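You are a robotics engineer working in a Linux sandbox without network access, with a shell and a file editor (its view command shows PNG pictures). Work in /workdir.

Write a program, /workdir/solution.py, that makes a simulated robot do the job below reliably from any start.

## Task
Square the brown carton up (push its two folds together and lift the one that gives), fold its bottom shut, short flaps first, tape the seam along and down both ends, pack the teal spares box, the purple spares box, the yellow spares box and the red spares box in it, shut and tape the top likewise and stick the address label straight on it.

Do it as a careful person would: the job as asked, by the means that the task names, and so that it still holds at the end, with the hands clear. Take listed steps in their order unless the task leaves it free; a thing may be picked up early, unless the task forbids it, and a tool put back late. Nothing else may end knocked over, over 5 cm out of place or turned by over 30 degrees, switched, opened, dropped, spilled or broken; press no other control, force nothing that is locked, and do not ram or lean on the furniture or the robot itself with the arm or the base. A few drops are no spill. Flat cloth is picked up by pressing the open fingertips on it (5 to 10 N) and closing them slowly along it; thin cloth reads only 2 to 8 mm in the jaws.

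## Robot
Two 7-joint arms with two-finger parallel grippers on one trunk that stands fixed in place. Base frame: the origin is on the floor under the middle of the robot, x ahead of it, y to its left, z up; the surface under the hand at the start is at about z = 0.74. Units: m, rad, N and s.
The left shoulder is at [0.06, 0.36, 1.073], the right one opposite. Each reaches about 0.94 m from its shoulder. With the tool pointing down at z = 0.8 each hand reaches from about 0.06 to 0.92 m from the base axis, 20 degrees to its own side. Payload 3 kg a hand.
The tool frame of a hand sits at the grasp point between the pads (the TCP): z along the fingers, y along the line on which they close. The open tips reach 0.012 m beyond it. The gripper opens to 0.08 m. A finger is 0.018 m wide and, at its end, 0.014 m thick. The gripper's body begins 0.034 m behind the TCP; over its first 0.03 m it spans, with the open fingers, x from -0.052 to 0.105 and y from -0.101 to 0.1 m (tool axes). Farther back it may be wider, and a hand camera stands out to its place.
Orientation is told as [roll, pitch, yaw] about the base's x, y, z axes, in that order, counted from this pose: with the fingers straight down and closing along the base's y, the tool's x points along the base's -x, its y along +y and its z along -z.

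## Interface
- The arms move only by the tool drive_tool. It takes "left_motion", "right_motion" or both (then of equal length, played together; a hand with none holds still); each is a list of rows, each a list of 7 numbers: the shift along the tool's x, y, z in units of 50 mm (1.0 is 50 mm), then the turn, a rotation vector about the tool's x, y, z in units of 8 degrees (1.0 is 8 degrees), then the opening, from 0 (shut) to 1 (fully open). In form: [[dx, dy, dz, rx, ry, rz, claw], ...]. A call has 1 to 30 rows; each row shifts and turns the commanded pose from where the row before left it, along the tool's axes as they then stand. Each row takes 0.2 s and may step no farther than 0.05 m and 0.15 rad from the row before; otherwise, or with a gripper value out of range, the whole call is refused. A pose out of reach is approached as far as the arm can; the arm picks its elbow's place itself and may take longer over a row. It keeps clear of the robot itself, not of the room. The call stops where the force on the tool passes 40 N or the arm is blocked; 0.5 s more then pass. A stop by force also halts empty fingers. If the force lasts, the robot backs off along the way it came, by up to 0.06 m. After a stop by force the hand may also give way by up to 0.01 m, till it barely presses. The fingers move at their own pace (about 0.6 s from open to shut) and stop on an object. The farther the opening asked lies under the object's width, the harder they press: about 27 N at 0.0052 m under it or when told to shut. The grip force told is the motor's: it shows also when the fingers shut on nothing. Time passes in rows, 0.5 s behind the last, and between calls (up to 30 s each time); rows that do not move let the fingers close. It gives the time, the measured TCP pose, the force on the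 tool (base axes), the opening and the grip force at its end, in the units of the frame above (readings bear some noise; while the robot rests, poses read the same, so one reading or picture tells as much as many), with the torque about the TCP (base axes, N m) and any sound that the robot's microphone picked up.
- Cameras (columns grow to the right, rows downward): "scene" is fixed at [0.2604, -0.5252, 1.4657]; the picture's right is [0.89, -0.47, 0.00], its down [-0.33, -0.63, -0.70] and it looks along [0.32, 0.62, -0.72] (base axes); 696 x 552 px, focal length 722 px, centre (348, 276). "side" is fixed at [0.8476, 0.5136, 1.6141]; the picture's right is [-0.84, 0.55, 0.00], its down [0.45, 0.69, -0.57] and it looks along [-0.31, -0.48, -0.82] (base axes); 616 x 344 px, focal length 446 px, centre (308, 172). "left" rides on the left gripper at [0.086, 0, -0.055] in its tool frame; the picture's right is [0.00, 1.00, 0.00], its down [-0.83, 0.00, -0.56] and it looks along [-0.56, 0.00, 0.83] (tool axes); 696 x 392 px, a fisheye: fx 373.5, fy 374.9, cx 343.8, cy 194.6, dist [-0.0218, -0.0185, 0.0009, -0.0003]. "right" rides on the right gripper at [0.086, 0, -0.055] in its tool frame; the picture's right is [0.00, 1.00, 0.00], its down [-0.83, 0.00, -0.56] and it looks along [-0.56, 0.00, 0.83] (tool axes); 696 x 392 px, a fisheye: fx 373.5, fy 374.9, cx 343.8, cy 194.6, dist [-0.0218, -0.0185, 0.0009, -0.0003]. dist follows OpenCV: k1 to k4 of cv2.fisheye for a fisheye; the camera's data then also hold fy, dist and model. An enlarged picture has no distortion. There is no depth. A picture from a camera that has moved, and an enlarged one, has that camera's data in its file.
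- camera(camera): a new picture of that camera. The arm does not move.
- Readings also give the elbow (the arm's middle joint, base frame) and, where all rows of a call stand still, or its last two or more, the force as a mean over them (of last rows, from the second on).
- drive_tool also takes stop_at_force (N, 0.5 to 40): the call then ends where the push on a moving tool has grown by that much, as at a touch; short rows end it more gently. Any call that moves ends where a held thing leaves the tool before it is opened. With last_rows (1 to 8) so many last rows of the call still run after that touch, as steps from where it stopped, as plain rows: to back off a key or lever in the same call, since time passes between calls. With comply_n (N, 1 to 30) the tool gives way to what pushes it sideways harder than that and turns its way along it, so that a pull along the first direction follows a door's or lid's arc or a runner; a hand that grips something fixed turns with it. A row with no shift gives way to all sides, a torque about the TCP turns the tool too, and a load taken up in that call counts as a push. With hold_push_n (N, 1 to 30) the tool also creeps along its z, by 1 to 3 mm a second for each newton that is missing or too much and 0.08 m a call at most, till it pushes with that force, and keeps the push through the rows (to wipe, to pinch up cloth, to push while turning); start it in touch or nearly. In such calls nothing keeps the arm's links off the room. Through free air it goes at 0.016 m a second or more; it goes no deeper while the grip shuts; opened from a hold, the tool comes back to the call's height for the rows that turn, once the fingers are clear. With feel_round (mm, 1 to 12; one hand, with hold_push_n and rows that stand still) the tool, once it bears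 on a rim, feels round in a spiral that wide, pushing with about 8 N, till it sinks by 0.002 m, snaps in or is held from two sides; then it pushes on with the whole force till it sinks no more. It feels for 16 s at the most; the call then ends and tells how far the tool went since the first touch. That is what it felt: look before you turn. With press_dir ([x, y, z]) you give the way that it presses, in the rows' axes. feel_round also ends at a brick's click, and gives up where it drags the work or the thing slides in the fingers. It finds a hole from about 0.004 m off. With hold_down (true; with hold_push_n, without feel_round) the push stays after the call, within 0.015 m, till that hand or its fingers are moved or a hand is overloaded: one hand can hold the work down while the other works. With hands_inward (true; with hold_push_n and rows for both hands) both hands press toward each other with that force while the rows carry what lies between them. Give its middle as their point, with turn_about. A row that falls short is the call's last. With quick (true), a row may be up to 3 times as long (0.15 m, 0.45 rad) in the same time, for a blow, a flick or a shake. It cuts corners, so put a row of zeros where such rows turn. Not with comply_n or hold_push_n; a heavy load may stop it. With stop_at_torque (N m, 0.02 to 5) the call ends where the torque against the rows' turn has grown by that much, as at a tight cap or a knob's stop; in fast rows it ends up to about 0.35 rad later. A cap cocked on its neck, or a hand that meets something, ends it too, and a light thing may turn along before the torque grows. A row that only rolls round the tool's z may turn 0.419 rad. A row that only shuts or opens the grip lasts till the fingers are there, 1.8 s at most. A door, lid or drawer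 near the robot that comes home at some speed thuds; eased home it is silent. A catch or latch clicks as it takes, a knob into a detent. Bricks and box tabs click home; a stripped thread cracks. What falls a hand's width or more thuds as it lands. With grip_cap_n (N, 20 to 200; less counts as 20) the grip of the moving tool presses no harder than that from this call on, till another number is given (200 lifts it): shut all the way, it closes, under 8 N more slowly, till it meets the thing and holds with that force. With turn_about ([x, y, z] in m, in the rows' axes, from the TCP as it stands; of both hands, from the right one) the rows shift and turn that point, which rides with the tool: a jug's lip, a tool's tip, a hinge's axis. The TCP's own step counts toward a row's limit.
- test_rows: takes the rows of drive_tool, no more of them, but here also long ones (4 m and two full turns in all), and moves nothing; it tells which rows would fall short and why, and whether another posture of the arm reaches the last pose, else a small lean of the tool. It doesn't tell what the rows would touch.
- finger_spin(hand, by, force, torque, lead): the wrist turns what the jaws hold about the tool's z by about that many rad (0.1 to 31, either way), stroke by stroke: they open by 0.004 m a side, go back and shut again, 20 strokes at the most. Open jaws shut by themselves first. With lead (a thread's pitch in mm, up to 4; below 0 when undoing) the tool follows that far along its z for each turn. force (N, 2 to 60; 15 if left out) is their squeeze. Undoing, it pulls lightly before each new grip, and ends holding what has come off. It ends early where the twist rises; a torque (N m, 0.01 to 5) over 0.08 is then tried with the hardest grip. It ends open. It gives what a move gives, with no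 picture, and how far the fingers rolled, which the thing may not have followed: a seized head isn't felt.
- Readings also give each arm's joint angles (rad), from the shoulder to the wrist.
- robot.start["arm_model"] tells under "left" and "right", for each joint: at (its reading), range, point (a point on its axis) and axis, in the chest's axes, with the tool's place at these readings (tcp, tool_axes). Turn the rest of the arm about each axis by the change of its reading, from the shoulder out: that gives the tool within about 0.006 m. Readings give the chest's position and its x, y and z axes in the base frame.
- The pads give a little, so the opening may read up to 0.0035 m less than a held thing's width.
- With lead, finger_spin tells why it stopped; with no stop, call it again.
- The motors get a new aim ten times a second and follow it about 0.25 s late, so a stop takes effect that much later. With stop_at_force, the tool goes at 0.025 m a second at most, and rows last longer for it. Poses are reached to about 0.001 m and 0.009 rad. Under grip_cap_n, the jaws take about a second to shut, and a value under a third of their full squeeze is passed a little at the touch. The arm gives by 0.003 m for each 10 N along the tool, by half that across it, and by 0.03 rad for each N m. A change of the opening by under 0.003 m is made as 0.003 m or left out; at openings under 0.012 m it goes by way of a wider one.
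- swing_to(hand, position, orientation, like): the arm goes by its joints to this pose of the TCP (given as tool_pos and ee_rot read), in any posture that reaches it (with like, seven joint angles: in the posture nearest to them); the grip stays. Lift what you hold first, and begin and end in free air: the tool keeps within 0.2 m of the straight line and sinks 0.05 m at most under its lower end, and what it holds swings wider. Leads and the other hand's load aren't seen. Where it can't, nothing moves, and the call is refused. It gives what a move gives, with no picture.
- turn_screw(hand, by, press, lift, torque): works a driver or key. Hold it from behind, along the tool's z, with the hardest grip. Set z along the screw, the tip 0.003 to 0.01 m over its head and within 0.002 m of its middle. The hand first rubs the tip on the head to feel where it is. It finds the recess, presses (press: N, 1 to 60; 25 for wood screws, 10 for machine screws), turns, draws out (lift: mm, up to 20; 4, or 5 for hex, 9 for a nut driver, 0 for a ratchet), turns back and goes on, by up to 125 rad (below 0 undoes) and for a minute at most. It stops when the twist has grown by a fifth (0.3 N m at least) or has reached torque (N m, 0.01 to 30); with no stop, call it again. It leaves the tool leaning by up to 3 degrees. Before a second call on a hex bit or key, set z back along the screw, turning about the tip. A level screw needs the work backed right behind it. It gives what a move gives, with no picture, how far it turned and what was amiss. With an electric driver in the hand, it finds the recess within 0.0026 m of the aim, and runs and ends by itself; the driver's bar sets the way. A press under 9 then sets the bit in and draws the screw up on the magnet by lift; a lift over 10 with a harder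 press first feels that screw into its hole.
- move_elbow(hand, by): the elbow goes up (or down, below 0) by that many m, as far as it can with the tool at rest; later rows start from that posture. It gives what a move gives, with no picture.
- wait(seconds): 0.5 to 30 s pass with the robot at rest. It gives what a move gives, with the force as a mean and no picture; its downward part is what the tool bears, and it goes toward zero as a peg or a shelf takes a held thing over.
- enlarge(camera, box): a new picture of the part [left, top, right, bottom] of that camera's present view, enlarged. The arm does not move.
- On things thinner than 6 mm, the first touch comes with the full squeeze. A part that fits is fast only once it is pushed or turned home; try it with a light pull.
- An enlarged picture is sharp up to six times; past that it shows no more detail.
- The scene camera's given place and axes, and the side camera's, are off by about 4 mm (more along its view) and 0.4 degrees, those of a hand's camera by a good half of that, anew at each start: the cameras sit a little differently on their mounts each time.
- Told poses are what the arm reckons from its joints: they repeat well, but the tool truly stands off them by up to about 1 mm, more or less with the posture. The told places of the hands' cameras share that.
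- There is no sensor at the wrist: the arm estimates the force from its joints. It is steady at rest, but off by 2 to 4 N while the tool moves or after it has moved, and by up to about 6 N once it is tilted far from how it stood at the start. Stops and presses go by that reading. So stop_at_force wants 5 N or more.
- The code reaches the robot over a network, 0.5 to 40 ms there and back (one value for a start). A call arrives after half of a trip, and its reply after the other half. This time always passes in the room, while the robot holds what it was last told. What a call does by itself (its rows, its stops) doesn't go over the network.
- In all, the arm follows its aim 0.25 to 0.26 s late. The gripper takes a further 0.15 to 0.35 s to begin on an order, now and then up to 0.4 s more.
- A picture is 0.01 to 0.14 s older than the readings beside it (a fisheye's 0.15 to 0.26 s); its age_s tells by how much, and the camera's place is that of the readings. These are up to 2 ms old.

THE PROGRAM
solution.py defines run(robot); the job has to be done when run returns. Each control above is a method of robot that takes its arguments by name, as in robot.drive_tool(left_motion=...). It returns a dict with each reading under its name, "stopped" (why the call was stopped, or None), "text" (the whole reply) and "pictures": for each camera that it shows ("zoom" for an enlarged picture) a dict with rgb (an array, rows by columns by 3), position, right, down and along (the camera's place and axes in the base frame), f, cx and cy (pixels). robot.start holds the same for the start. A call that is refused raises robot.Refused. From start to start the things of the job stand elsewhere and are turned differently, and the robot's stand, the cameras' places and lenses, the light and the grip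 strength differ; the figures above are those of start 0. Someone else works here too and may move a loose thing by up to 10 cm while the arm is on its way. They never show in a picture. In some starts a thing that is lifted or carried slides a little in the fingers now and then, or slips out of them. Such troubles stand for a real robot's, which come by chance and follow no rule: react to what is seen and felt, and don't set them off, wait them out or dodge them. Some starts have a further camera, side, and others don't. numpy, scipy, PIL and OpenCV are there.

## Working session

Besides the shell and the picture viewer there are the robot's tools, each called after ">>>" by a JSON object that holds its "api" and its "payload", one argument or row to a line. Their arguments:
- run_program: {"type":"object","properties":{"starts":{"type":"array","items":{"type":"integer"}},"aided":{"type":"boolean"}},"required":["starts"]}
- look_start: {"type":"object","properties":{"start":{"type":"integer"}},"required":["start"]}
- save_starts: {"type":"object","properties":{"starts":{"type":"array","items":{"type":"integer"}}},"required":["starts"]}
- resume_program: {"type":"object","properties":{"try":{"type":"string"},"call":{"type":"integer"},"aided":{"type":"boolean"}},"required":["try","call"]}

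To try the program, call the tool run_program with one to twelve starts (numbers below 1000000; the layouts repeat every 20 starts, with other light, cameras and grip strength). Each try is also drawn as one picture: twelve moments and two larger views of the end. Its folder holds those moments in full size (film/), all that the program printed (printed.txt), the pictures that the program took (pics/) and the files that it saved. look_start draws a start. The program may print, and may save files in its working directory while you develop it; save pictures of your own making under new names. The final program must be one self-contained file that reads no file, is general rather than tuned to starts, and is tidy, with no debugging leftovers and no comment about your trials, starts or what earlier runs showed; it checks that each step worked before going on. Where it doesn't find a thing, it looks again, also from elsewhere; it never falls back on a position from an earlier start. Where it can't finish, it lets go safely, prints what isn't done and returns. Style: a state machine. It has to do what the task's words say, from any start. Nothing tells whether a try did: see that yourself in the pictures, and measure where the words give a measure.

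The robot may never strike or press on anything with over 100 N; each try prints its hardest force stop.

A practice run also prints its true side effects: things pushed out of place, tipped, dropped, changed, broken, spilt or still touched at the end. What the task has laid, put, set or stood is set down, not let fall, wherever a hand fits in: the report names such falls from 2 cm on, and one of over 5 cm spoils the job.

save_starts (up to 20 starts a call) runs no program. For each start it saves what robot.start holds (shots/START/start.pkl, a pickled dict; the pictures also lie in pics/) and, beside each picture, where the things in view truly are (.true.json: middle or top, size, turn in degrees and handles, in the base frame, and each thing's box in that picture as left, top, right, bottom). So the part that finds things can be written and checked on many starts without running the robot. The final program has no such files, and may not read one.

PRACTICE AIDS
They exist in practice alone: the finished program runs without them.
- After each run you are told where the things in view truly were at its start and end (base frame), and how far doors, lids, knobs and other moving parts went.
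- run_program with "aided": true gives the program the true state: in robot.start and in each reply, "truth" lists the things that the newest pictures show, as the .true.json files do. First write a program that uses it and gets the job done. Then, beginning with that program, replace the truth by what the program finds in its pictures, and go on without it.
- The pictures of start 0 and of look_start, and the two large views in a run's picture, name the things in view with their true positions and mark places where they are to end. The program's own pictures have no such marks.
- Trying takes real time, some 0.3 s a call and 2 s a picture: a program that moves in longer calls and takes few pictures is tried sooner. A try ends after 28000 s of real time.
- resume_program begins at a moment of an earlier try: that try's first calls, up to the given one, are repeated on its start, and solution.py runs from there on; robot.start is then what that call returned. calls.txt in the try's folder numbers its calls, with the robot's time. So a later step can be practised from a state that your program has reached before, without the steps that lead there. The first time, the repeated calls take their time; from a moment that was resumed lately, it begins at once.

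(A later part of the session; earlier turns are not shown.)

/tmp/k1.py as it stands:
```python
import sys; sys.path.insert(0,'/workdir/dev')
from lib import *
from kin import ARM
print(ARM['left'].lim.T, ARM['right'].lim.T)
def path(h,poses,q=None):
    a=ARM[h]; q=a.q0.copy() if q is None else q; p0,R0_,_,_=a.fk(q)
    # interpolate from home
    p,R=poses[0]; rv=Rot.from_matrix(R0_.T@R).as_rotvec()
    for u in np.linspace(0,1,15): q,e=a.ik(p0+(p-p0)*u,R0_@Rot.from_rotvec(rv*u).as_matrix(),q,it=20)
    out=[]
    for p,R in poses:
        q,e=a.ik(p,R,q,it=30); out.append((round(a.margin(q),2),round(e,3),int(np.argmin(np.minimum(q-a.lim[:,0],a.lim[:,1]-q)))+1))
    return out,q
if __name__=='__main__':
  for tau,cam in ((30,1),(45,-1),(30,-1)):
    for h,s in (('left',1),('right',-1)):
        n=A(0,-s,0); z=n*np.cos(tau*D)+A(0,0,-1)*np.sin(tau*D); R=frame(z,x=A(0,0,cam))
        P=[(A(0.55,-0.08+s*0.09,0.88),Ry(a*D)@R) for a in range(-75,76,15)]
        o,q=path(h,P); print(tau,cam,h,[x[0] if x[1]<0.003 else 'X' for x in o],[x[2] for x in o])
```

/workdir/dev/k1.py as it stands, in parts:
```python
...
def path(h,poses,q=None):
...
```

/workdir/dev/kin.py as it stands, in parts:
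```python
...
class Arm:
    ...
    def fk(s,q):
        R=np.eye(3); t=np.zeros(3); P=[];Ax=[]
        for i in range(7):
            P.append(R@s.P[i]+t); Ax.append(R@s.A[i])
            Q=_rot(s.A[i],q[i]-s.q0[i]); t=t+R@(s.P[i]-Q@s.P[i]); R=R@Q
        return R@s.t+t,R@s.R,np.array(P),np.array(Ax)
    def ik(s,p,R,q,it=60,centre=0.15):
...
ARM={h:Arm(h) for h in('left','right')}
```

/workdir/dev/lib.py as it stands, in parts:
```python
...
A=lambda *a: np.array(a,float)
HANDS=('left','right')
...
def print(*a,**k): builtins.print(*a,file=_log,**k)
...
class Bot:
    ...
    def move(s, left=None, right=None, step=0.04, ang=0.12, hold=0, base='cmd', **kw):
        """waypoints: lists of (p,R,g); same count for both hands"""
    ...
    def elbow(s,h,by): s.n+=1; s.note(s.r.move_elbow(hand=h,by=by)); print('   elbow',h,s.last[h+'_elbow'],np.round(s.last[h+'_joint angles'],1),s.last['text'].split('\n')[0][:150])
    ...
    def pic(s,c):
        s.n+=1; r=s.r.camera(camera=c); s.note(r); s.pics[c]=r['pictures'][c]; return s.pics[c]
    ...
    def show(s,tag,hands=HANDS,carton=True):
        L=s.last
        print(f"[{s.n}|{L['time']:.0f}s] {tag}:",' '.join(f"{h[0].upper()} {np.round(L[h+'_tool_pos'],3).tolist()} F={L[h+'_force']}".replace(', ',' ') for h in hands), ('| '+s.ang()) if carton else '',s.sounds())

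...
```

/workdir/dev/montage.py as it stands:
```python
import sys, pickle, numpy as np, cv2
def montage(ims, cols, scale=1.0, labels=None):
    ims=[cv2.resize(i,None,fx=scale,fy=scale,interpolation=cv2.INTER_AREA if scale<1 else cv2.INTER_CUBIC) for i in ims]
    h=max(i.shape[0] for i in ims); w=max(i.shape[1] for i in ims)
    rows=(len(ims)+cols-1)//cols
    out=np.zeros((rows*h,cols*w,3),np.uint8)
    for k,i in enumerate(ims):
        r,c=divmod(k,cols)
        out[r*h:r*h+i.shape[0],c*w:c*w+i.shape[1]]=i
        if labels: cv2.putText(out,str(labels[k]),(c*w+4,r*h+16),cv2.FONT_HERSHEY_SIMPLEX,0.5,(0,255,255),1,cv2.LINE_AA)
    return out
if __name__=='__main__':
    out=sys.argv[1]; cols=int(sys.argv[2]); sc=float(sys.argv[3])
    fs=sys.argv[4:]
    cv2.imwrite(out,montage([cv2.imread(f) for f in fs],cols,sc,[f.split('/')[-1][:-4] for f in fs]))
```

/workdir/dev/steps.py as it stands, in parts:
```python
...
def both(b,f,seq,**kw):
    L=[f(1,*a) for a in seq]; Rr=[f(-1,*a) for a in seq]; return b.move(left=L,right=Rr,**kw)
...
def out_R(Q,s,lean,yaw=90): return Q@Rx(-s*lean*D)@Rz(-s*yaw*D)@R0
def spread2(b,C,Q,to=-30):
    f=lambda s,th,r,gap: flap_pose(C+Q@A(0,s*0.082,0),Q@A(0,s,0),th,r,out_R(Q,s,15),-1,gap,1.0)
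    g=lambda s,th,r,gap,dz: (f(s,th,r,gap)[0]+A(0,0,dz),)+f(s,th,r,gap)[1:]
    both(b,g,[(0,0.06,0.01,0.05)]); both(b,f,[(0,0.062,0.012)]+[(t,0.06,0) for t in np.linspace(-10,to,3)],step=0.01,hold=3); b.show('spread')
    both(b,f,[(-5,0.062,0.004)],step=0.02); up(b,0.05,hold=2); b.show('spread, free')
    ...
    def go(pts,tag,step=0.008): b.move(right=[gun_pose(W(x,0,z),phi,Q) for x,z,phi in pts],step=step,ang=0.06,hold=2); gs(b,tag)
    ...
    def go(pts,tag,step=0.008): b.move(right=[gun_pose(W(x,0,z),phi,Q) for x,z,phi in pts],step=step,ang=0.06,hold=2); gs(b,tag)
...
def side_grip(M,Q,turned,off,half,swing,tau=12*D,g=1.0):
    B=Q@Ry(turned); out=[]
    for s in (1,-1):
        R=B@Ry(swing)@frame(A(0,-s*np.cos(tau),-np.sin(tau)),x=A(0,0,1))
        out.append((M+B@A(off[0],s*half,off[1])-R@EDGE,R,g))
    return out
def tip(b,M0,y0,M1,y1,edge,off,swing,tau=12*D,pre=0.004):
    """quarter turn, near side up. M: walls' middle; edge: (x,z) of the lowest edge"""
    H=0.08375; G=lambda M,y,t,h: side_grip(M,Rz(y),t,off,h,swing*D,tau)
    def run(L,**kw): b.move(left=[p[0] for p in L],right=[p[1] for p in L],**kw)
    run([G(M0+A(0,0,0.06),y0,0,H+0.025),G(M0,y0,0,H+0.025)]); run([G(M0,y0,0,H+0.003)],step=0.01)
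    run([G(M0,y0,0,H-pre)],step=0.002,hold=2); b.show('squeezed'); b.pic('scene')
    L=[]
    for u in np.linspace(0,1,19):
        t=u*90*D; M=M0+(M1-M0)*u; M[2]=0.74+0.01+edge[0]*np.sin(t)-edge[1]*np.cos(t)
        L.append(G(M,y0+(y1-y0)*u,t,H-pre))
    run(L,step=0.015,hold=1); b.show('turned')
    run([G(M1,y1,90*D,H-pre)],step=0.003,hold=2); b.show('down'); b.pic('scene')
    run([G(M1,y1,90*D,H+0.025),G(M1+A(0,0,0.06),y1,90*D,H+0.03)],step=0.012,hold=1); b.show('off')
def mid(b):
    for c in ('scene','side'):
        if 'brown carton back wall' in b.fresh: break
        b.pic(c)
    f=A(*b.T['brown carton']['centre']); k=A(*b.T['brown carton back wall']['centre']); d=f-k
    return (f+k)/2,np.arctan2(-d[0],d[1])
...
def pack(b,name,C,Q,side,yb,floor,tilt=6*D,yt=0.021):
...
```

```bash
cd /workdir; cat dev/kin.py dev/k1.py; cat dev/L dev/m.py; cat /tmp/k3.py; cat dev/lay.py; dev/L 056; cat runs/056_start19/calls.txt | tail -20 | cut -c1-200
```

```text
import numpy as np, pickle
from scipy.spatial.transform import Rotation as Rot
_s=pickle.load(open('/workdir/shots/19/start.pkl','rb'))
def _rot(a,t):
    K=np.array([[0,-a[2],a[1]],[a[2],0,-a[0]],[-a[1],a[0],0]]); return np.eye(3)+np.sin(t)*K+(1-np.cos(t))*K@K
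class Arm:
    def __init__(s,h,start=_s):
        m=start['arm_model'][h]; s.q0=np.array(m['at']); s.lim=np.array(m['range']); o=np.array(start['chest position'])
        s.P=np.array(m['point'])+o; s.A=np.array(m['axis']); s.A/=np.linalg.norm(s.A,axis=1,keepdims=True)
        s.t=np.array(m['tcp'])+o; s.R=np.array(m['tool_axes']).T; u,_,v=np.linalg.svd(s.R); s.R=u@v
    def fk(s,q):
        R=np.eye(3); t=np.zeros(3); P=[];Ax=[]
        for i in range(7):
            P.append(R@s.P[i]+t); Ax.append(R@s.A[i])
            Q=_rot(s.A[i],q[i]-s.q0[i]); t=t+R@(s.P[i]-Q@s.P[i]); R=R@Q
        return R@s.t+t,R@s.R,np.array(P),np.array(Ax)
    def ik(s,p,R,q,it=60,centre=0.15):
        q=np.array(q,float); mid=s.lim.mean(1); hw=(s.lim[:,1]-s.lim[:,0])/2
        for k in range(it):
            t,Q,P,Ax=s.fk(q); e=np.r_[p-t,0.3*Rot.from_matrix(R@Q.T).as_rotvec()]
            J=np.vstack([np.cross(Ax,t-P).T,0.3*Ax.T]); Ji=J.T@np.linalg.inv(J@J.T+1e-4*np.eye(6))
            x=(q-mid)/hw; g=-centre*x**5*(k<it-8)
            dq=Ji@e+(np.eye(7)-Ji@J)@g; n=np.abs(dq).max()
            q=np.clip(q+dq*min(1,0.3/max(n,1e-9)),s.lim[:,0],s.lim[:,1])
            if n<1e-4: break
        return q,np.linalg.norm(e)
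    def margin(s,q): return np.minimum(q-s.lim[:,0],s.lim[:,1]-q).min()
    def sols(s,p,R,n=30,seed=0):
        rng=np.random.default_rng(seed); out=[]
        for _ in range(n):
            q,e=s.ik(np.array(p,float),R,rng.uniform(s.lim[:,0],s.lim[:,1])*[.6,.5,.6,1,1,1,1],it=120)
            if e<2e-3 and all(np.abs(q-o).max()>0.8 for o in out): out.append(q)
        return sorted(out,key=lambda q:-s.margin(q))
ARM={h:Arm(h) for h in('left','right')}
import sys; sys.path.insert(0,'/workdir/dev')
from lib import *
from kin import ARM

def path(h,poses,q=None):
    a=ARM[h]; q=a.q0.copy() if q is None else q; p0,R0_,_,_=a.fk(q)
    # interpolate from home
    p,R=poses[0]; rv=Rot.from_matrix(R0_.T@R).as_rotvec()
    for u in np.linspace(0,1,15): q,e=a.ik(p0+(p-p0)*u,R0_@Rot.from_rotvec(rv*u).as_matrix(),q,it=20)
    out=[]
    for p,R in poses:
        q,e=a.ik(p,R,q,it=30); out.append((round(a.margin(q),2),round(e,3),int(np.argmin(np.minimum(q-a.lim[:,0],a.lim[:,1]-q)))+1))
    return out,q
if __name__=='__main__':
  for tau,cam in ((30,1),(45,-1),(30,-1)):
    for h,s in (('left',1),('right',-1)):
        n=A(0,-s,0); z=n*np.cos(tau*D)+A(0,0,-1)*np.sin(tau*D); R=frame(z,x=A(0,0,cam))
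        P=[(A(0.55,-0.08+s*0.09,0.88),Ry(a*D)@R) for a in range(-75,76,15)]
        o,q=path(h,P); print(tau,cam,h,[x[0] if x[1]<0.003 else 'X' for x in o],[x[2] for x in o])
#!/bin/bash
n=${1:-$(ls /workdir/runs | tail -1 | cut -c1-3)}; n=$(printf %03d $((10#$n)))
for d in /workdir/runs/${n}_*; do echo "== $d"; cat $d/log.txt; done
import sys,glob,cv2,argparse,json
sys.path.insert(0,'/workdir/dev')
from montage import montage
ap=argparse.ArgumentParser(); ap.add_argument('run'); ap.add_argument('pat',nargs='*',default=['*']); ap.add_argument('-c',type=int,default=3); ap.add_argument('-s',type=float,default=0.7); ap.add_argument('-a',type=int,default=0); ap.add_argument('-b',type=int,default=None); ap.add_argument('-d',default='pics'); ap.add_argument('-o',default='m')
a=ap.parse_args()
d=sorted(glob.glob('/workdir/runs/*'))[-1] if a.run=='L' else glob.glob(f'/workdir/runs/{int(a.run):03d}_*')[0]
fs=sorted(set(f for p in a.pat for f in glob.glob(f'{d}/{a.d}/*{p}*') if f.endswith(('.png','.jpg')) and not f.split('/')[-1].startswith('000_')))[a.a:a.b]
def rd(f):
    i=cv2.imread(f)
    try:
        if json.load(open(f[:-4]+'.json'))['down'][2]>0: i=i[::-1,::-1].copy()
    except Exception: pass
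    return i
cv2.imwrite(f'/workdir/v/{a.o}.png',montage([rd(f) for f in fs],min(a.c,len(fs)),a.s,[f.split('/')[-1][:-4] for f in fs])); print(d,len(fs))
import sys; sys.path.insert(0,'/workdir/dev')
from k1 import *
from steps import *
def stroke(C,Q,top):
    L=lambda x,z,phi: gun_pose(A(C[0],C[1],top)+Q@A(x,0,z),phi,Q)[:2]
    return [L(0.15,0.05,0),L(0.14,-0.055,-5),L(0.126,0,-5),L(0.05,0.012,5),L(0,0.012,20),L(-0.06,0.012,38),L(-0.114,0.012,52),L(-0.127,-0.02,52),L(-0.127,-0.055,52),L(-0.14,-0.055,40),L(-0.14,-0.055,25),L(-0.17,0.03,25)]
for cy in (-0.08,0.0):
 for cx in (0.52,0.55,0.58):
  for yaw in (0,10,20,30,40):
    s=''
    for top in (0.9235,0.848):
        o,q=path('right',stroke((cx,cy),Rz(yaw*D),top))
        k=min(range(len(o)),key=lambda i:o[i][0]-100*o[i][1]); s+=f'  margin {o[k][0]:.2f} err {o[k][1]:.3f} j{o[k][2]} at {k}; far {o[1][0]:.2f} j{o[1][2]}'
    print(cx,cy,yaw,s)
import json,glob,numpy as np,cv2
def truth(k):
    T={}
    for f in glob.glob(f'/workdir/shots/{k}/pics/*.true.json'):
        d=json.load(open(f)); d=d if isinstance(d,list) else d.get('things',d.get('truth'))
        for t in d: T.setdefault(t['name'],t)
    return T
if __name__=='__main__':
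  T=truth(0); print([ (k,{a:b for a,b in v.items() if a!='name'}) for k,v in T.items() if 'carton' not in k][:9])
  tiles=[]
  for k in range(20):
    T=truth(k); im=np.full((190,330,3),255,np.uint8)
    px=lambda p:(int((0.62-p[1])*260),int((0.98-p[0])*260))
    def rect(c,yaw,a,b,col,th=-1):
        u=np.array([np.cos(yaw),np.sin(yaw)]);v=np.array([-u[1],u[0]]);c=np.array(c[:2])
        P=np.array([px(c+i*a/2*u+j*b/2*v) for i,j in((1,1),(1,-1),(-1,-1),(-1,1))])
        cv2.fillPoly(im,[P],col) if th<0 else cv2.polylines(im,[P],True,col,th)
    for x in (0.4,0.5,0.6,0.7,0.8): cv2.line(im,px((x,0.6)),px((x,-0.6)),(230,230,230))
    for y in np.arange(-0.6,0.61,0.1): cv2.line(im,px((0.3,y)),px((0.9,y)),(230,230,230) if abs(y)>0.01 else (150,150,150))
    c=T['brown carton']; y=np.radians(c['yaw']+90); C=np.array(c['centre'][:2])+0.08*np.array([np.sin(y),-np.cos(y)]); rect(C,y,0.26,0.38,(120,170,210))
    for n,t in T.items():
        col={'teal':(130,130,0),'purp':(160,40,120),'yell':(0,210,230),'red ':(0,0,220),'labe':(60,60,60),'addr':(200,200,200)}.get(n[:4])
        if col and 'size' in t and 'centre' in t and n!='address label': rect(t['centre'],np.radians(t['yaw']),t['size'][0],t['size'][1],col if 'gun' not in n else (0,120,255))
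    t=T.get('address label')
    if t: rect(t['centre'],np.radians(t['yaw']),t['size'][0],t['size'][1],(0,200,0),1)
    rect((0.53,-0.09),np.radians(27),0.228,0.168,(255,0,0),1)
    cv2.putText(im,str(k),(3,14),0,0.5,(0,0,0)); tiles.append(im)
  cv2.imwrite('/workdir/v/m.png',np.vstack([np.hstack(tiles[i*4:i*4+4]) for i in range(5)]))
== /workdir/runs/056_start19
[4|294s] squeezed: L [0.45 -0.023 0.866] F=[-3.8 7.0 3.8] R [0.539 -0.196 0.866] F=[7.3 -7.8 1.3] | rw=87.8 lw? bw=92.2 lb=90 rb=90 fb=90.3 bb=90.1 lt? rt=0 ft=0.5 bt=0.8 C=[0.497, -0.016, 0.871] yaw -153.0 tilt 90 
[6|299s] turned: L [0.488 -0.006 0.905] F=[-4.8 5.8 3.4] R [0.574 -0.18 0.905] F=[6.5 -7.6 -0.1] | rw=87.8 lw=87.8 bw=92.3 lb=90 rb=90 fb=90.3 bb=90 lt? rt=0 ft=0.5 bt=0.8 C=[0.5, -0.017, 0.86] yaw 6.0 tilt 90 
[7|301s] down: L [0.488 -0.007 0.898] F=[-4.9 5.2 10.2] R [0.575 -0.181 0.897] F=[4.7 -9.6 5.1] | rw=87.8 lw=87.8 bw=92.3 lb=90 rb=90 fb=90.3 bb=90 lt? rt=0 ft=0.5 bt=0.8 C=[0.5, -0.018, 0.854] yaw -41.0 tilt 91 
[9|303s] off: L [0.474 0.021 0.956] F=[0.8 -4.4 1.4] R [0.588 -0.206 0.956] F=[1.2 2.3 0.3] | rw=87.8 lw? bw=92.2 lb=90 rb=90 fb=90.3 bb=90 lt? rt=0 ft=0.5 bt=0.8 C=[0.5, -0.017, 0.854] yaw -64.0 tilt 92 
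[13|313s] squeezed: L [0.466 -0.017 0.899] F=[-5.0 9.8 7.6] R [0.554 -0.192 0.9] F=[6.8 -8.8 5.6] | rw=87.8 lw? bw=92.3 lb=90 rb=90 fb=90.3 bb=90 lt? rt=0 ft=0.5 bt=0.8 C=[0.5, -0.017, 0.854] yaw -64.0 tilt 92 
STOP stopped in row 11 (left hand): the arm was blocked (forearm on something outside); the com
HALT
90 279.8 s drive_tool
91 279.8 s camera
92 280.8 s drive_tool
93 286.3 s drive_tool
94 289.0 s drive_tool
95 291.6 s drive_tool
96 292.7 s drive_tool
97 294.4 s drive_tool
98 294.5 s camera
99 299.0 s drive_tool
100 300.8 s drive_tool
101 300.8 s camera
102 303.3 s drive_tool
103 306.1 s drive_tool
104 309.8 s drive_tool
105 310.9 s drive_tool
106 312.6 s drive_tool
107 312.7 s camera
108 316.2 s drive_tool
109 316.2 s camera
```

View /workdir/start0/pics/000_scene.png

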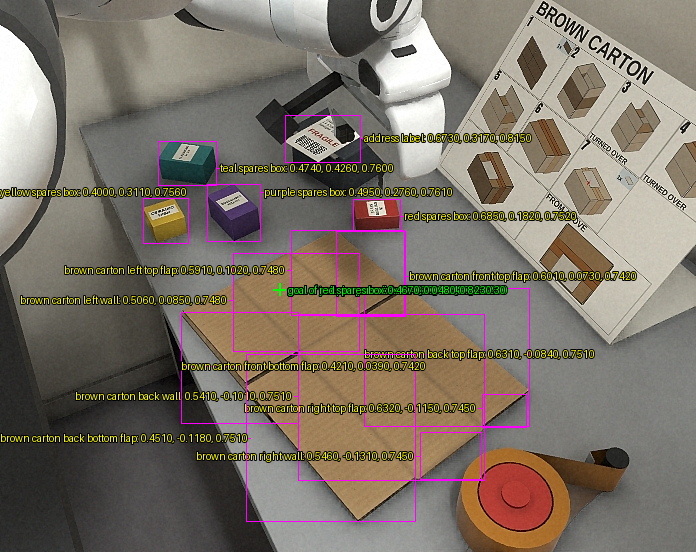

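```bash
cd /workdir; ls runs/056_start19 runs/056_start19/pics runs/056_start19/film; python3 dev/m.py 56 '*' -d film -c 4 -s 0.55
```

```text
runs/056_start19:
calls.txt
film
film.png
log.txt
pics
printed.txt
solution.py

runs/056_start19/film:
00_281s.png
01_281s.png
02_294s.png
03_294s.png
04_301s.png
05_301s.png
06_313s.png
07_313s.png
08_316s.png
09_316s.png
10_316s.png
11_316s.png

runs/056_start19/pics:
127_scene.json
127_scene.png
130_scene.json
130_scene.png
136_scene.json
136_scene.png
138_scene.json
138_scene.png
/workdir/runs/056_start19 12
```

View /workdir/v/m.png

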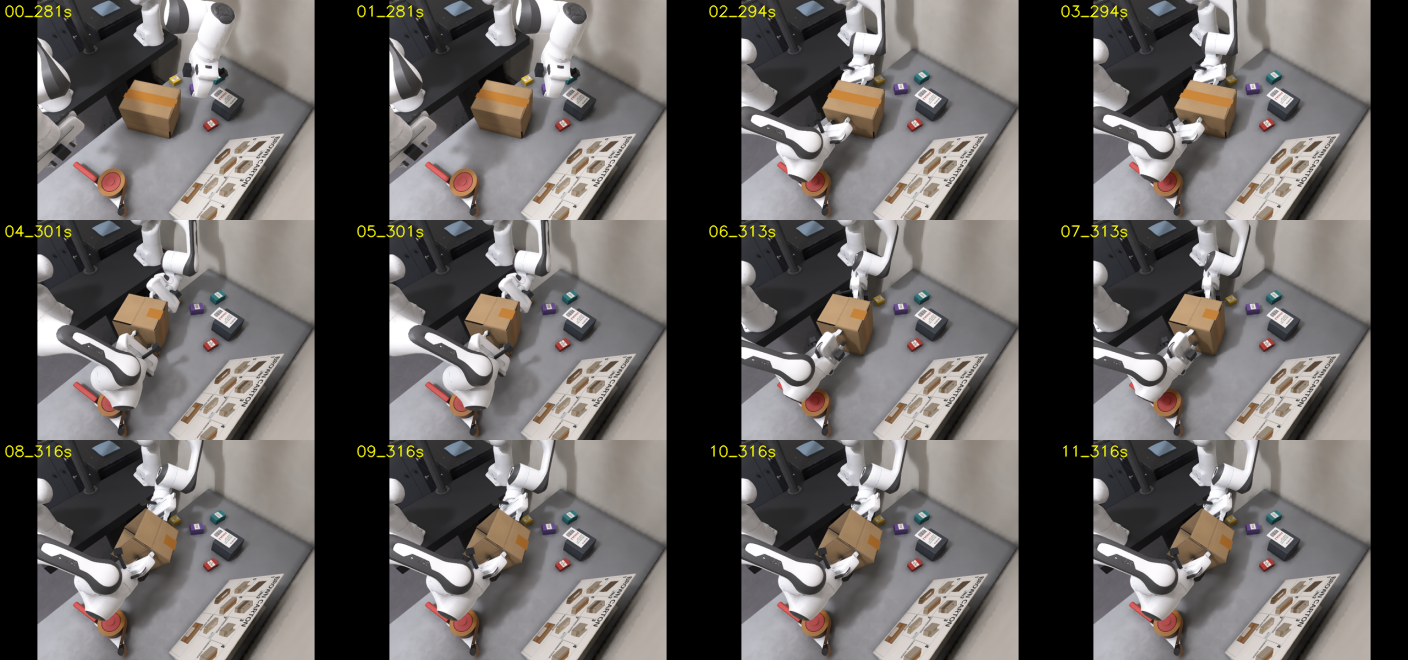

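```bash
cd /workdir; cat > dev/exp.py <<'E'
from steps import *
def tip2(b,M0,y0,M1,y1,edge,off,swing,tau=12*D,pre=0.004):
    H=0.08375; G=lambda M,y,t,h: side_grip(M,Rz(y),t,off,h,swing*D,tau)
    def run(L,**kw): b.move(left=[p[0] for p in L],right=[p[1] for p in L],**kw)
    run([G(M0+A(0,0,0.06),y0,0,H+0.025)]); b.elbow('left',0.2); b.elbow('right',0.2)
    run([G(M0,y0,0,H+0.025)]); run([G(M0,y0,0,H+0.003)],step=0.01)
    run([G(M0,y0,0,H-pre)],step=0.002,hold=2); b.show('squeezed'); b.pic('scene')
    L=[]
    for u in np.linspace(0,1,19):
        t=u*90*D; M=M0+(M1-M0)*u; M[2]=0.74+0.01+edge[0]*np.sin(t)-edge[1]*np.cos(t)
        L.append(G(M,y0+(y1-y0)*u,t,H-pre))
    for i in range(0,19,5): run(L[i:i+5],step=0.015,hold=1); b.show('turned')
    run([G(M1,y1,90*D,H-pre)],step=0.003,hold=2); b.show('down'); b.pic('scene')
    run([G(M1,y1,90*D,H+0.025),G(M1+A(0,0,0.06),y1,90*D,H+0.03)],step=0.012,hold=1); b.show('off')
def main(b):
    b.trace=HANDS; P=A(0.535,-0.09,0)
    M,_=mid(b)
    l,r=side_grip(M+A(0,0,0.06),Rz(27*D),0,(-0.037,0.045),0.11,-15*D); b.move(left=l,right=r)
    tip2(b,M,27*D,P+A(0,0,0.7945),27*D,(0.054,-0.114),(-0.035,0.045),-90,15*D)
E
cat solution.py
```

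```text
import sys; sys.path.insert(0,'/workdir/dev')
import exp
def run(robot):
    try: exp.main(exp.Bot(robot))
    except exp.Halt: exp.print('HALT')
```

>>> {"api": "resume_program", "payload": {
  "try": "056_start19",
  "call": 102,
  "aided": true
}}

```text
start 19: the program ran to its end; ended at 319 s after 11 calls; force stops 0; side effects: spares is still touched; spares back is still touched; picture: runs/057_start19/film.png
truly, at the start (base frame, m): brown carton middle [0.573, -0.035, 0.742], turned -90.0 degrees; teal spares box middle [0.604, 0.352, 0.76], turned 169.0 degrees; brown carton inside top [0.528, -0.035, 0.823], turned -90.0 degrees; purple spares box middle [0.569, 0.201, 0.761], turned 141.0 degrees; yellow spares box middle [0.436, 0.169, 0.756], turned 78.0 degrees; red spares box middle [0.763, 0.076, 0.752], turned 166.0 degrees; address label middle [0.73, 0.215, 0.815], turned -90.0 degrees; brown carton back wall middle [0.573, -0.195, 0.751], turned to 178.0 degrees (shut 90.0, open 0.0); brown carton back top flap middle [0.664, -0.195, 0.751], turned to 0.0 degrees (shut 90.0, open 0.0); brown carton back bottom flap middle [0.482, -0.195, 0.751], turned to 0.0 degrees (shut 90.0, open 0.0); brown carton front top flap middle [0.664, -0.035, 0.742], turned to 0.0 degrees (shut 90.0, open 0.0); brown carton left wall middle [0.573, -0.005, 0.748], turned to 2.0 degrees (shut 90.0, open 0.0); brown carton left top flap middle [0.66, -0.005, 0.748], turned to 0.0 degrees (shut 90.0, open 0.0); red tape gun middle [0.604, -0.441, 0.769], turned 10.0 degrees; brown carton front bottom flap middle [0.482, -0.035, 0.742], turned to 0.0 degrees (shut 90.0, open 0.0); brown carton left bottom flap middle [0.486, -0.005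, 0.748], turned to 0.0 degrees (shut 90.0, open 0.0)
truly, at the end (base frame, m): brown carton middle [0.494, -0.018, 0.857], turned 25.0 degrees; teal spares box middle [0.604, 0.352, 0.76], turned 169.0 degrees; purple spares box middle [0.569, 0.201, 0.761], turned 141.0 degrees; yellow spares box middle [0.436, 0.169, 0.756], turned 78.0 degrees; red spares box middle [0.763, 0.076, 0.752], turned 166.0 degrees; address label middle [0.73, 0.215, 0.815], turned -90.0 degrees; brown carton back wall middle [0.572, -0.162, 0.857], turned to 92.0 degrees (shut 90.0, open 0.0); brown carton back top flap middle [0.511, -0.195, 0.916], turned to 0.8 degrees (shut 90.0, open 0.0); brown carton front top flap middle [0.434, -0.052, 0.917], turned to 0.5 degrees (shut 90.0, open 0.0); brown carton front bottom flap middle [0.546, -0.036, 0.823], turned to 90.3 degrees (shut 90.0, open 0.0); brown carton right wall middle [0.599, -0.059, 0.941], turned to 88.0 degrees (shut 90.0, open 0.0); brown carton right top flap middle [0.541, -0.091, 0.999], turned to 0.1 degrees (shut 90.0, open 0.0); brown carton back bottom flap middle [0.587, -0.108, 0.825], turned to 90.0 degrees (shut 90.0, open 0.0); brown carton left bottom flap middle [0.521, -0.092, 0.772], turned to 90.0 degrees (shut 90.0, open 0.0); brown carton left wall middle [0.467, -0.122, 0.772], turned to 88.0 degrees (shut 90.0, open 0.0); brown carton left top flap middle [0.409, -0.153, 0.829], turned to 0.1 degrees (shut 90.0, open 0.0)
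truly, parts that move: brown carton back wall turns from 90 (shut) to 0 (open) degrees: 178 at the start, 92 to 178 on the way, 92 at the end; brown carton back top flap turns from 90 (shut) to 0 (open) degrees: 0 at the start, 0 to 0.8 on the way, 0.8 at the end; brown carton back bottom flap turns from 90 (shut) to 0 (open) degrees: 0 at the start, 0 to 90.1 on the way, 90 at the end; brown carton front top flap turns from 90 (shut) to 0 (open) degrees: 0 at the start, 0 to 1 on the way, 0.5 at the end; brown carton left wall turns from 90 (shut) to 0 (open) degrees: 2 at the start, 2 to 88 on the way, 88 at the end; brown carton left top flap turns from 90 (shut) to 0 (open) degrees: 0 at the start, 0 to 0.1 on the way, 0.1 at the end; brown carton front bottom flap turns from 90 (shut) to 0 (open) degrees: 0 at the start, 0 to 90.3 on the way, 90.3 at the end; brown carton left bottom flap turns from 90 (shut) to 0 (open) degrees: 0 at the start, 0 to 90 on the way, 90 at the end
```

```bash
cd /workdir; dev/L
```

```text
== /workdir/runs/057_start19
   call 1 l p=[0.45 0.0 0.95] el=[0.15 0.31 1.38] q=[0.0 0.1 0.6 2.6 2.6 0.9 -0.1] r p=[0.56 -0.22 0.95] el=[0.27 -0.48 1.29] q=[-0.8 0.6 0.7 2.0 0.8 1.5 0.5]
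   call 2 l p=[0.45 0.01 0.96] el=[0.22 0.39 1.35] q=[-0.7 0.4 1.2 2.7 2.8 1.1 -1.8] r p=[0.57 -0.21 0.96] el=[0.26 -0.54 1.26] q=[-1.0 0.8 1.0 2.1 0.9 1.3 -0.8]
   elbow left [0.2239, 0.3888, 1.3541] [-0.7  0.4  1.2  2.7  2.8  1.1 -1.8] time: 310.1
   elbow right [0.2761, -0.4449, 1.303] [-0.5  0.6  0.4  2.1  1.1  1.6 -1. ] time: 311.5
   call 5 l p=[0.45 0.0 0.9] el=[0.29 0.4 1.3] q=[-0.5 0.6 1.0 2.6 2.7 1.3 -2.0] r p=[0.57 -0.21 0.9] el=[0.3 -0.46 1.27] q=[-0.5 0.7 0.4 2.0 1.1 1.5 -1.0]
   call 6 l p=[0.46 -0.01 0.9] el=[0.3 0.39 1.29] q=[-0.4 0.7 1.0 2.6 2.8 1.2 -2.0] r p=[0.56 -0.19 0.9] el=[0.3 -0.45 1.27] q=[-0.5 0.7 0.4 2.1 1.1 1.5 -1.0]
   call 7 l p=[0.47 -0.02 0.9] el=[0.3 0.39 1.3] q=[-0.4 0.7 1.0 2.6 2.8 1.2 -2.0] r p=[0.55 -0.19 0.9] el=[0.3 -0.45 1.27] q=[-0.5 0.7 0.4 2.1 1.1 1.5 -1.1]
[7|315s] squeezed: L [0.465 -0.017 0.899] F=[-4.9 9.4 4.3] R [0.554 -0.192 0.899] F=[7.0 -7.4 4.5] | rw=87.8 lw=87.8 bw=92.3 lb=90 rb=90 fb=90.3 bb=90 lt? rt=0 ft=0.5 bt=0.8 C=[0.5, -0.017, 0.854] yaw -64.0 tilt 92 
   call 9 l p=[0.48 -0.01 0.93] el=[0.28 0.41 1.31] q=[-0.6 0.6 1.1 2.5 2.8 1.0 -1.7] r p=[0.57 -0.18 0.93] el=[0.29 -0.43 1.29] q=[-0.4 0.6 0.4 2.0 1.1 1.5 -0.6]
[9|317s] turned: L [0.48 -0.01 0.926] F=[-5.2 3.8 -2.8] R [0.57 -0.184 0.929] F=[7.0 -6.3 3.3] | rw=87.8 lw=87.8 bw=92.2 lb=90 rb=90 fb=90.3 bb=90 lt? rt=0 ft=0.5 bt=0.8 C=[0.499, -0.018, 0.873] yaw 25.0 tilt 90 
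   call 10 l p=[0.49 -0.0 0.92] el=[0.29 0.45 1.29] q=[-0.7 0.7 1.2 2.4 2.8 0.8 -1.4] r p=[0.59 -0.18 0.93] el=[0.3 -0.42 1.29] q=[-0.4 0.6 0.4 2.0 1.1 1.5 -0.2]
STOP stopped in row 6 (left hand): the arm was blocked (forearm on something outside); the comm
HALT
```

```bash
cd /workdir; cat > dev/k4.py <<'E'
import sys; sys.path.insert(0,'/workdir/dev')
from steps import *
from kin import ARM
def manifold(h,p,R,q0,n=40,d=0.06):
    """walk along self motion both ways; return list of (q,elbow,margin)"""
    a=ARM[h]; lim=a.lim.copy(); a.lim=lim+[-1,1]
    q,e=a.ik(p,R,q0,it=80,centre=0); out=[]
    if e<2e-3:
      for sg in (1,-1):
        qq=q.copy(); prev=None
        for i in range(n):
            t,Q,P,Ax=a.fk(qq); J=np.vstack([np.cross(Ax,t-P).T,Ax.T]); v=np.linalg.svd(J)[2][-1]
            v=v*sg*np.sign(v[2]+1e-9) if prev is None else v*np.sign(v@prev)
            prev=v; qq,e=a.ik(p,R,qq+d*v,it=4,centre=0)
            out.append((qq.copy(),a.fk(qq)[2][3],np.minimum(qq-lim[:,0],lim[:,1]-qq).min()))
    a.lim=lim; return out
QL=A(-0.4,0.7,1.0,2.6,2.8,1.2,-1.0); QR=A(-0.5,0.7,0.4,2.1,1.1,1.5,0)
def best(h,p,R,q0,m=0.08):
    o=[x for x in manifold(h,p,R,q0) if x[2]>m and x[1][2]>1.1]
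    if not o: return None
    s=1 if h=='left' else -1
    return min(o,key=lambda x:s*x[1][1])
if __name__=='__main__':
  for cx,cy in ((0.535,-0.09),(0.57,-0.09),(0.535,-0.04)):
    for yaw in (27,15,0):
      s=''
      for u in (0,0.33,0.66,1):
        t=u*90*D; M=A(cx,cy,0.74+0.01+0.054*np.sin(t)+0.114*np.cos(t))
        l,r=side_grip(M,Rz(yaw*D),t,(-0.035,0.045),0.08,-90*D,15*D)
        o=best('left',l[0],l[1],QL); o2=best('right',r[0],r[1],QR)
        s+=f"  L {o[1][1]:.2f}" if o else '  L none'; s+=f" R {o2[1][1]:.2f}" if o2 else ' R none'
      print(cx,cy,yaw,s)
E
time python3 dev/k4.py; python3 /tmp/k3.py
```

```text
0.535 -0.09 27   L 0.41 R -0.20  L none R -0.20  L 0.22 R -0.18  L 0.19 R -0.18
0.535 -0.09 15   L 0.19 R -0.21  L 0.23 R -0.20  L 0.22 R -0.18  L 0.19 R -0.16
0.535 -0.09 0   L 0.15 R -0.22  L 0.20 R -0.23  L 0.20 R -0.19  L 0.17 R -0.15
0.57 -0.09 27   L 0.37 R -0.21  L 0.34 R -0.20  L 0.21 R -0.19  L 0.18 R -0.21
0.57 -0.09 15   L 0.16 R -0.20  L 0.21 R -0.20  L 0.20 R -0.18  L 0.18 R -0.18
0.57 -0.09 0   L 0.14 R -0.21  L 0.19 R -0.21  L 0.19 R -0.18  L 0.16 R -0.16
0.535 -0.04 27   L 0.35 R -0.19  L 0.28 R -0.18  L 0.25 R -0.16  L 0.21 R -0.16
0.535 -0.04 15   L 0.19 R -0.19  L 0.25 R -0.19  L 0.24 R -0.16  L 0.21 R -0.14
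0.535 -0.04 0   L 0.17 R -0.21  L 0.23 R -0.22  L 0.22 R -0.18  L 0.18 R -0.14
0.52 -0.08 0   margin 0.00 err 0.099 j4 at 7; far 1.10 j7  margin 0.00 err 0.059 j4 at 7; far 1.03 j2
0.52 -0.08 10   margin 0.00 err 0.038 j4 at 7; far 1.03 j7  margin 0.00 err 0.005 j4 at 7; far 0.92 j2
0.52 -0.08 20   margin 0.10 err 0.000 j4 at 7; far 0.94 j2  margin 0.14 err 0.000 j4 at 7; far 0.82 j2
0.52 -0.08 30   margin 0.30 err 0.000 j4 at 7; far 0.82 j2  margin 0.31 err 0.000 j4 at 7; far 0.70 j2
0.52 -0.08 40   margin 0.50 err 0.000 j4 at 8; far 0.67 j2  margin 0.51 err 0.000 j4 at 7; far 0.55 j2
0.55 -0.08 0   margin 0.00 err 0.035 j4 at 7; far 1.05 j7  margin 0.00 err 0.005 j4 at 7; far 0.94 j2
0.55 -0.08 10   margin 0.03 err 0.000 j4 at 7; far 0.95 j2  margin 0.08 err 0.000 j4 at 7; far 0.83 j2
0.55 -0.08 20   margin 0.19 err 0.000 j4 at 7; far 0.82 j2  margin 0.22 err 0.000 j4 at 7; far 0.70 j2
0.55 -0.08 30   margin 0.39 err 0.000 j4 at 7; far 0.66 j2  margin 0.40 err 0.000 j4 at 7; far 0.53 j2
0.55 -0.08 40   margin 0.26 err 0.008 j2 at 1; far 0.26 j2  margin 0.00 err 1.408 j1 at 10; far 0.10 j2
0.58 -0.08 0   margin 0.03 err 0.000 j4 at 7; far 0.97 j2  margin 0.08 err 0.000 j4 at 7; far 0.85 j2
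0.58 -0.08 10   margin 0.12 err 0.000 j4 at 7; far 0.84 j2  margin 0.17 err 0.000 j4 at 7; far 0.72 j2
0.58 -0.08 20   margin 0.28 err 0.000 j4 at 7; far 0.67 j2  margin 0.31 err 0.000 j4 at 7; far 0.54 j2
0.58 -0.08 30   margin 0.00 err 1.418 j2 at 4; far 0.19 j4  margin 0.00 err 1.424 j2 at 4; far 0.12 j2
0.58 -0.08 40   margin 0.19 err 0.036 j2 at 1; far 0.19 j2  margin 0.00 err 1.305 j2 at 5; far 0.07 j2
0.52 0.0 0   margin 0.02 err 0.000 j4 at 7; far 1.10 j7  margin 0.05 err 0.000 j4 at 6; far 0.97 j2
0.52 0.0 10   margin 0.01 err 0.000 j4 at 7; far 0.99 j2  margin 0.06 err 0.000 j4 at 7; far 0.86 j2
0.52 0.0 20   margin 0.11 err 0.000 j4 at 7; far 0.86 j2  margin 0.15 err 0.000 j4 at 7; far 0.74 j2
0.52 0.0 30   margin 0.27 err 0.000 j4 at 7; far 0.70 j2  margin 0.30 err 0.000 j4 at 7; far 0.57 j2
0.52 0.0 40   margin 0.00 err 1.443 j2 at 4; far 0.23 j2  margin 0.00 err 1.438 j1 at 4; far 0.24 j2
0.55 0.0 0   margin 0.09 err 0.000 j4 at 7; far 1.01 j2  margin 0.12 err 0.000 j4 at 6; far 0.88 j2
0.55 0.0 10   margin 0.09 err 0.000 j4 at 7; far 0.88 j2  margin 0.14 err 0.000 j4 at 7; far 0.76 j2
0.55 0.0 20   margin 0.20 err 0.000 j4 at 7; far 0.73 j2  margin 0.24 err 0.000 j4 at 7; far 0.60 j2
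0.55 0.0 30   margin 0.32 err 0.002 j2 at 1; far 0.32 j2  margin 0.00 err 1.485 j1 at 4; far 0.21 j2
0.55 0.0 40   margin 0.00 err 1.494 j2 at 4; far 0.18 j2  margin 0.11 err 0.036 j2 at 1; far 0.11 j2
0.58 0.0 0   margin 0.15 err 0.000 j4 at 7; far 0.91 j2  margin 0.19 err 0.000 j4 at 7; far 0.79 j2
0.58 0.0 10   margin 0.18 err 0.000 j4 at 7; far 0.76 j2  margin 0.22 err 0.000 j4 at 7; far 0.64 j2
0.58 0.0 20   margin 0.29 err 0.000 j4 at 7; far 0.48 j4  margin 0.29 err 0.002 j2 at 1; far 0.29 j2
0.58 0.0 30   margin 0.00 err 1.507 j2 at 4; far 0.18 j2  margin 0.10 err 0.035 j2 at 1; far 0.10 j2
0.58 0.0 40   margin 0.00 err 1.370 j2 at 5; far 0.17 j2  margin 0.10 err 0.061 j2 at 1; far 0.10 j2
real	0m4.679s
user	0m4.760s
sys	0m0.059s
```

```bash
cd /workdir; python3 - <<'E'
s=open('dev/steps.py').read()
s=s.replace("L.append(G(M,y0+(y1-y0)*u,t,H-pre))","L.append(G(M,y0+(y1-y0)*np.interp(u,ramp,[0,1]),t,H-pre))").replace("def tip(b,M0,y0,M1,y1,edge,off,swing,tau=12*D,pre=0.004):","def tip(b,M0,y0,M1,y1,edge,off,swing,tau=12*D,pre=0.004,ramp=(0,1)):")
open('dev/steps.py','w').write(s)
E
cat > dev/exp.py <<'E'
from steps import *
def main(b):
    b.trace=('left',)
    M,y=mid(b); y=27.5*D; Q=Rz(y); P=A(0.535,-0.09,0)
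    b.move(left=[(M+Q@A(0,0.16,0.2),Q@Rx(-30*D)@Rz(60*D)@R0)],right=[(M+Q@A(0,-0.16,0.2),Q@Rx(30*D)@Rz(-60*D)@R0,1.0)])
    tip(b,M,y,P+A(0,0,0.854),8*D,(0.114,-0.1305),(-0.045,0),-35)
    M,_=mid(b)
    l,r=side_grip(M+A(0,0,0.06),Rz(8*D),0,(-0.037,0.045),0.11,-15*D); b.move(left=l,right=r)
    tip(b,M,8*D,P+A(0,0,0.7945),27*D,(0.054,-0.114),(-0.035,0.045),-90,15*D,ramp=(0.6,1))
    M,_=mid(b); print(M,b.T['brown carton inside']); Q=Rz(27*D); C=A(M[0],M[1],0.845)
    both(b,lambda s:(C+Q@A(0.04,s*0.15,0.16),Q@Rx(-s*35*D)@Rz(s*70*D)@R0),[()])
    b.elbow('left',0.2); b.elbow('right',0.2); b.trace=()
    both(b,lambda s:(C+Q@A(0,s*0.17,0.15),Q@Rx(-s*15*D)@R0),[()])
    both(b,lambda s:(C+Q@A(0,s*0.12,0.15),out_R(Q,s,15)),[()])
    spread2(b,C,Q,-38)
    b.go('right',A(0.45,-0.4,1.05),Q@R0); b.go('left',b.cmd['left'][0]+A(0,0.05,0.05),Q@R0)
    for name,side,yb,floor in (('teal',-1,0.040,0.747),('purple',1,0.042,0.747),('red',-1,0.038,0.787),('yellow',1,0.035,0.789)):
        pack(b,name,C,Q,side,yb,floor)
E
```

```text
(no output)
```

>>> {"api": "resume_program", "payload": {
  "try": "052_start19",
  "call": 93,
  "aided": true
}}

```text
start 19: the program ran to its end; ended at 436 s after 69 calls; force stops 0; side effects: none; picture: runs/058_start19/film.png
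truly, at the start (base frame, m): brown carton middle [0.573, -0.035, 0.742], turned -90.0 degrees; teal spares box middle [0.604, 0.352, 0.76], turned 169.0 degrees; brown carton inside top [0.528, -0.035, 0.823], turned -90.0 degrees; purple spares box middle [0.569, 0.201, 0.761], turned 141.0 degrees; yellow spares box middle [0.436, 0.169, 0.756], turned 78.0 degrees; red spares box middle [0.763, 0.076, 0.752], turned 166.0 degrees; address label middle [0.73, 0.215, 0.815], turned -90.0 degrees; brown carton back wall middle [0.573, -0.195, 0.751], turned to 178.0 degrees (shut 90.0, open 0.0); brown carton back top flap middle [0.664, -0.195, 0.751], turned to 0.0 degrees (shut 90.0, open 0.0); brown carton back bottom flap middle [0.482, -0.195, 0.751], turned to 0.0 degrees (shut 90.0, open 0.0); brown carton front top flap middle [0.664, -0.035, 0.742], turned to 0.0 degrees (shut 90.0, open 0.0); brown carton left wall middle [0.573, -0.005, 0.748], turned to 2.0 degrees (shut 90.0, open 0.0); brown carton left top flap middle [0.66, -0.005, 0.748], turned to 0.0 degrees (shut 90.0, open 0.0); red tape gun middle [0.604, -0.441, 0.769], turned 10.0 degrees; brown carton front bottom flap middle [0.482, -0.035, 0.742], turned to 0.0 degrees (shut 90.0, open 0.0); brown carton left bottom flap middle [0.486, -0.005, 0.748], turned to 0.0 degrees (shut 90.0, open 0.0)
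truly, at the end (base frame, m): brown carton middle [0.495, -0.02, 0.792], turned 27.0 degrees; teal spares box middle [0.553, -0.129, 0.763], turned 27.0 degrees; brown carton inside top [0.532, -0.093, 0.748], turned 27.0 degrees; purple spares box middle [0.515, -0.053, 0.765], turned -153.0 degrees; yellow spares box middle [0.519, -0.062, 0.802], turned -153.0 degrees; red spares box middle [0.553, -0.127, 0.796], turned 27.0 degrees; address label middle [0.73, 0.215, 0.815], turned -90.0 degrees; brown carton front top flap middle [0.49, -0.011, 0.883], turned to -14.3 degrees (shut 90.0, open 0.0); brown carton back top flap middle [0.579, -0.173, 0.882], turned to -14.8 degrees (shut 90.0, open 0.0); brown carton right top flap middle [0.634, -0.041, 0.88], turned to 0.0 degrees (shut 90.0, open 0.0); brown carton left top flap middle [0.435, -0.142, 0.88], turned to 0.1 degrees (shut 90.0, open 0.0); brown carton back wall middle [0.574, -0.164, 0.792], turned to 92.2 degrees (shut 90.0, open 0.0); brown carton right wall middle [0.634, -0.042, 0.792], turned to 87.8 degrees (shut 90.0, open 0.0); brown carton left wall middle [0.435, -0.142, 0.792], turned to 87.8 degrees (shut 90.0, open 0.0); brown carton front bottom flap middle [0.513, -0.057, 0.742], turned to 90.2 degrees (shut 90.0, open 0.0); brown carton right bottom flap middle [0.599, -0.061, 0.746], turned to 89.9 degrees (shut 90.0, open 0.0)
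truly, parts that move: brown carton back wall turns from 90 (shut) to 0 (open) degrees: 178 at the start, 92.2 to 178 on the way, 92.2 at the end; brown carton back top flap turns from 90 (shut) to 0 (open) degrees: 0 at the start, -35.7 to 0.8 on the way, -14.8 at the end; brown carton back bottom flap turns from 90 (shut) to 0 (open) degrees: 0 at the start, 0 to 90.1 on the way, 90 at the end; brown carton front top flap turns from 90 (shut) to 0 (open) degrees: 0 at the start, -34.3 to 1 on the way, -14.3 at the end; brown carton left wall turns from 90 (shut) to 0 (open) degrees: 2 at the start, 2 to 87.8 on the way, 87.8 at the end; brown carton left top flap turns from 90 (shut) to 0 (open) degrees: 0 at the start, 0 to 0.1 on the way, 0.1 at the end; brown carton front bottom flap turns from 90 (shut) to 0 (open) degrees: 0 at the start, 0 to 90.3 on the way, 90.2 at the end; brown carton left bottom flap turns from 90 (shut) to 0 (open) degrees: 0 at the start, 0 to 90 on the way, 89.9 at the end
```

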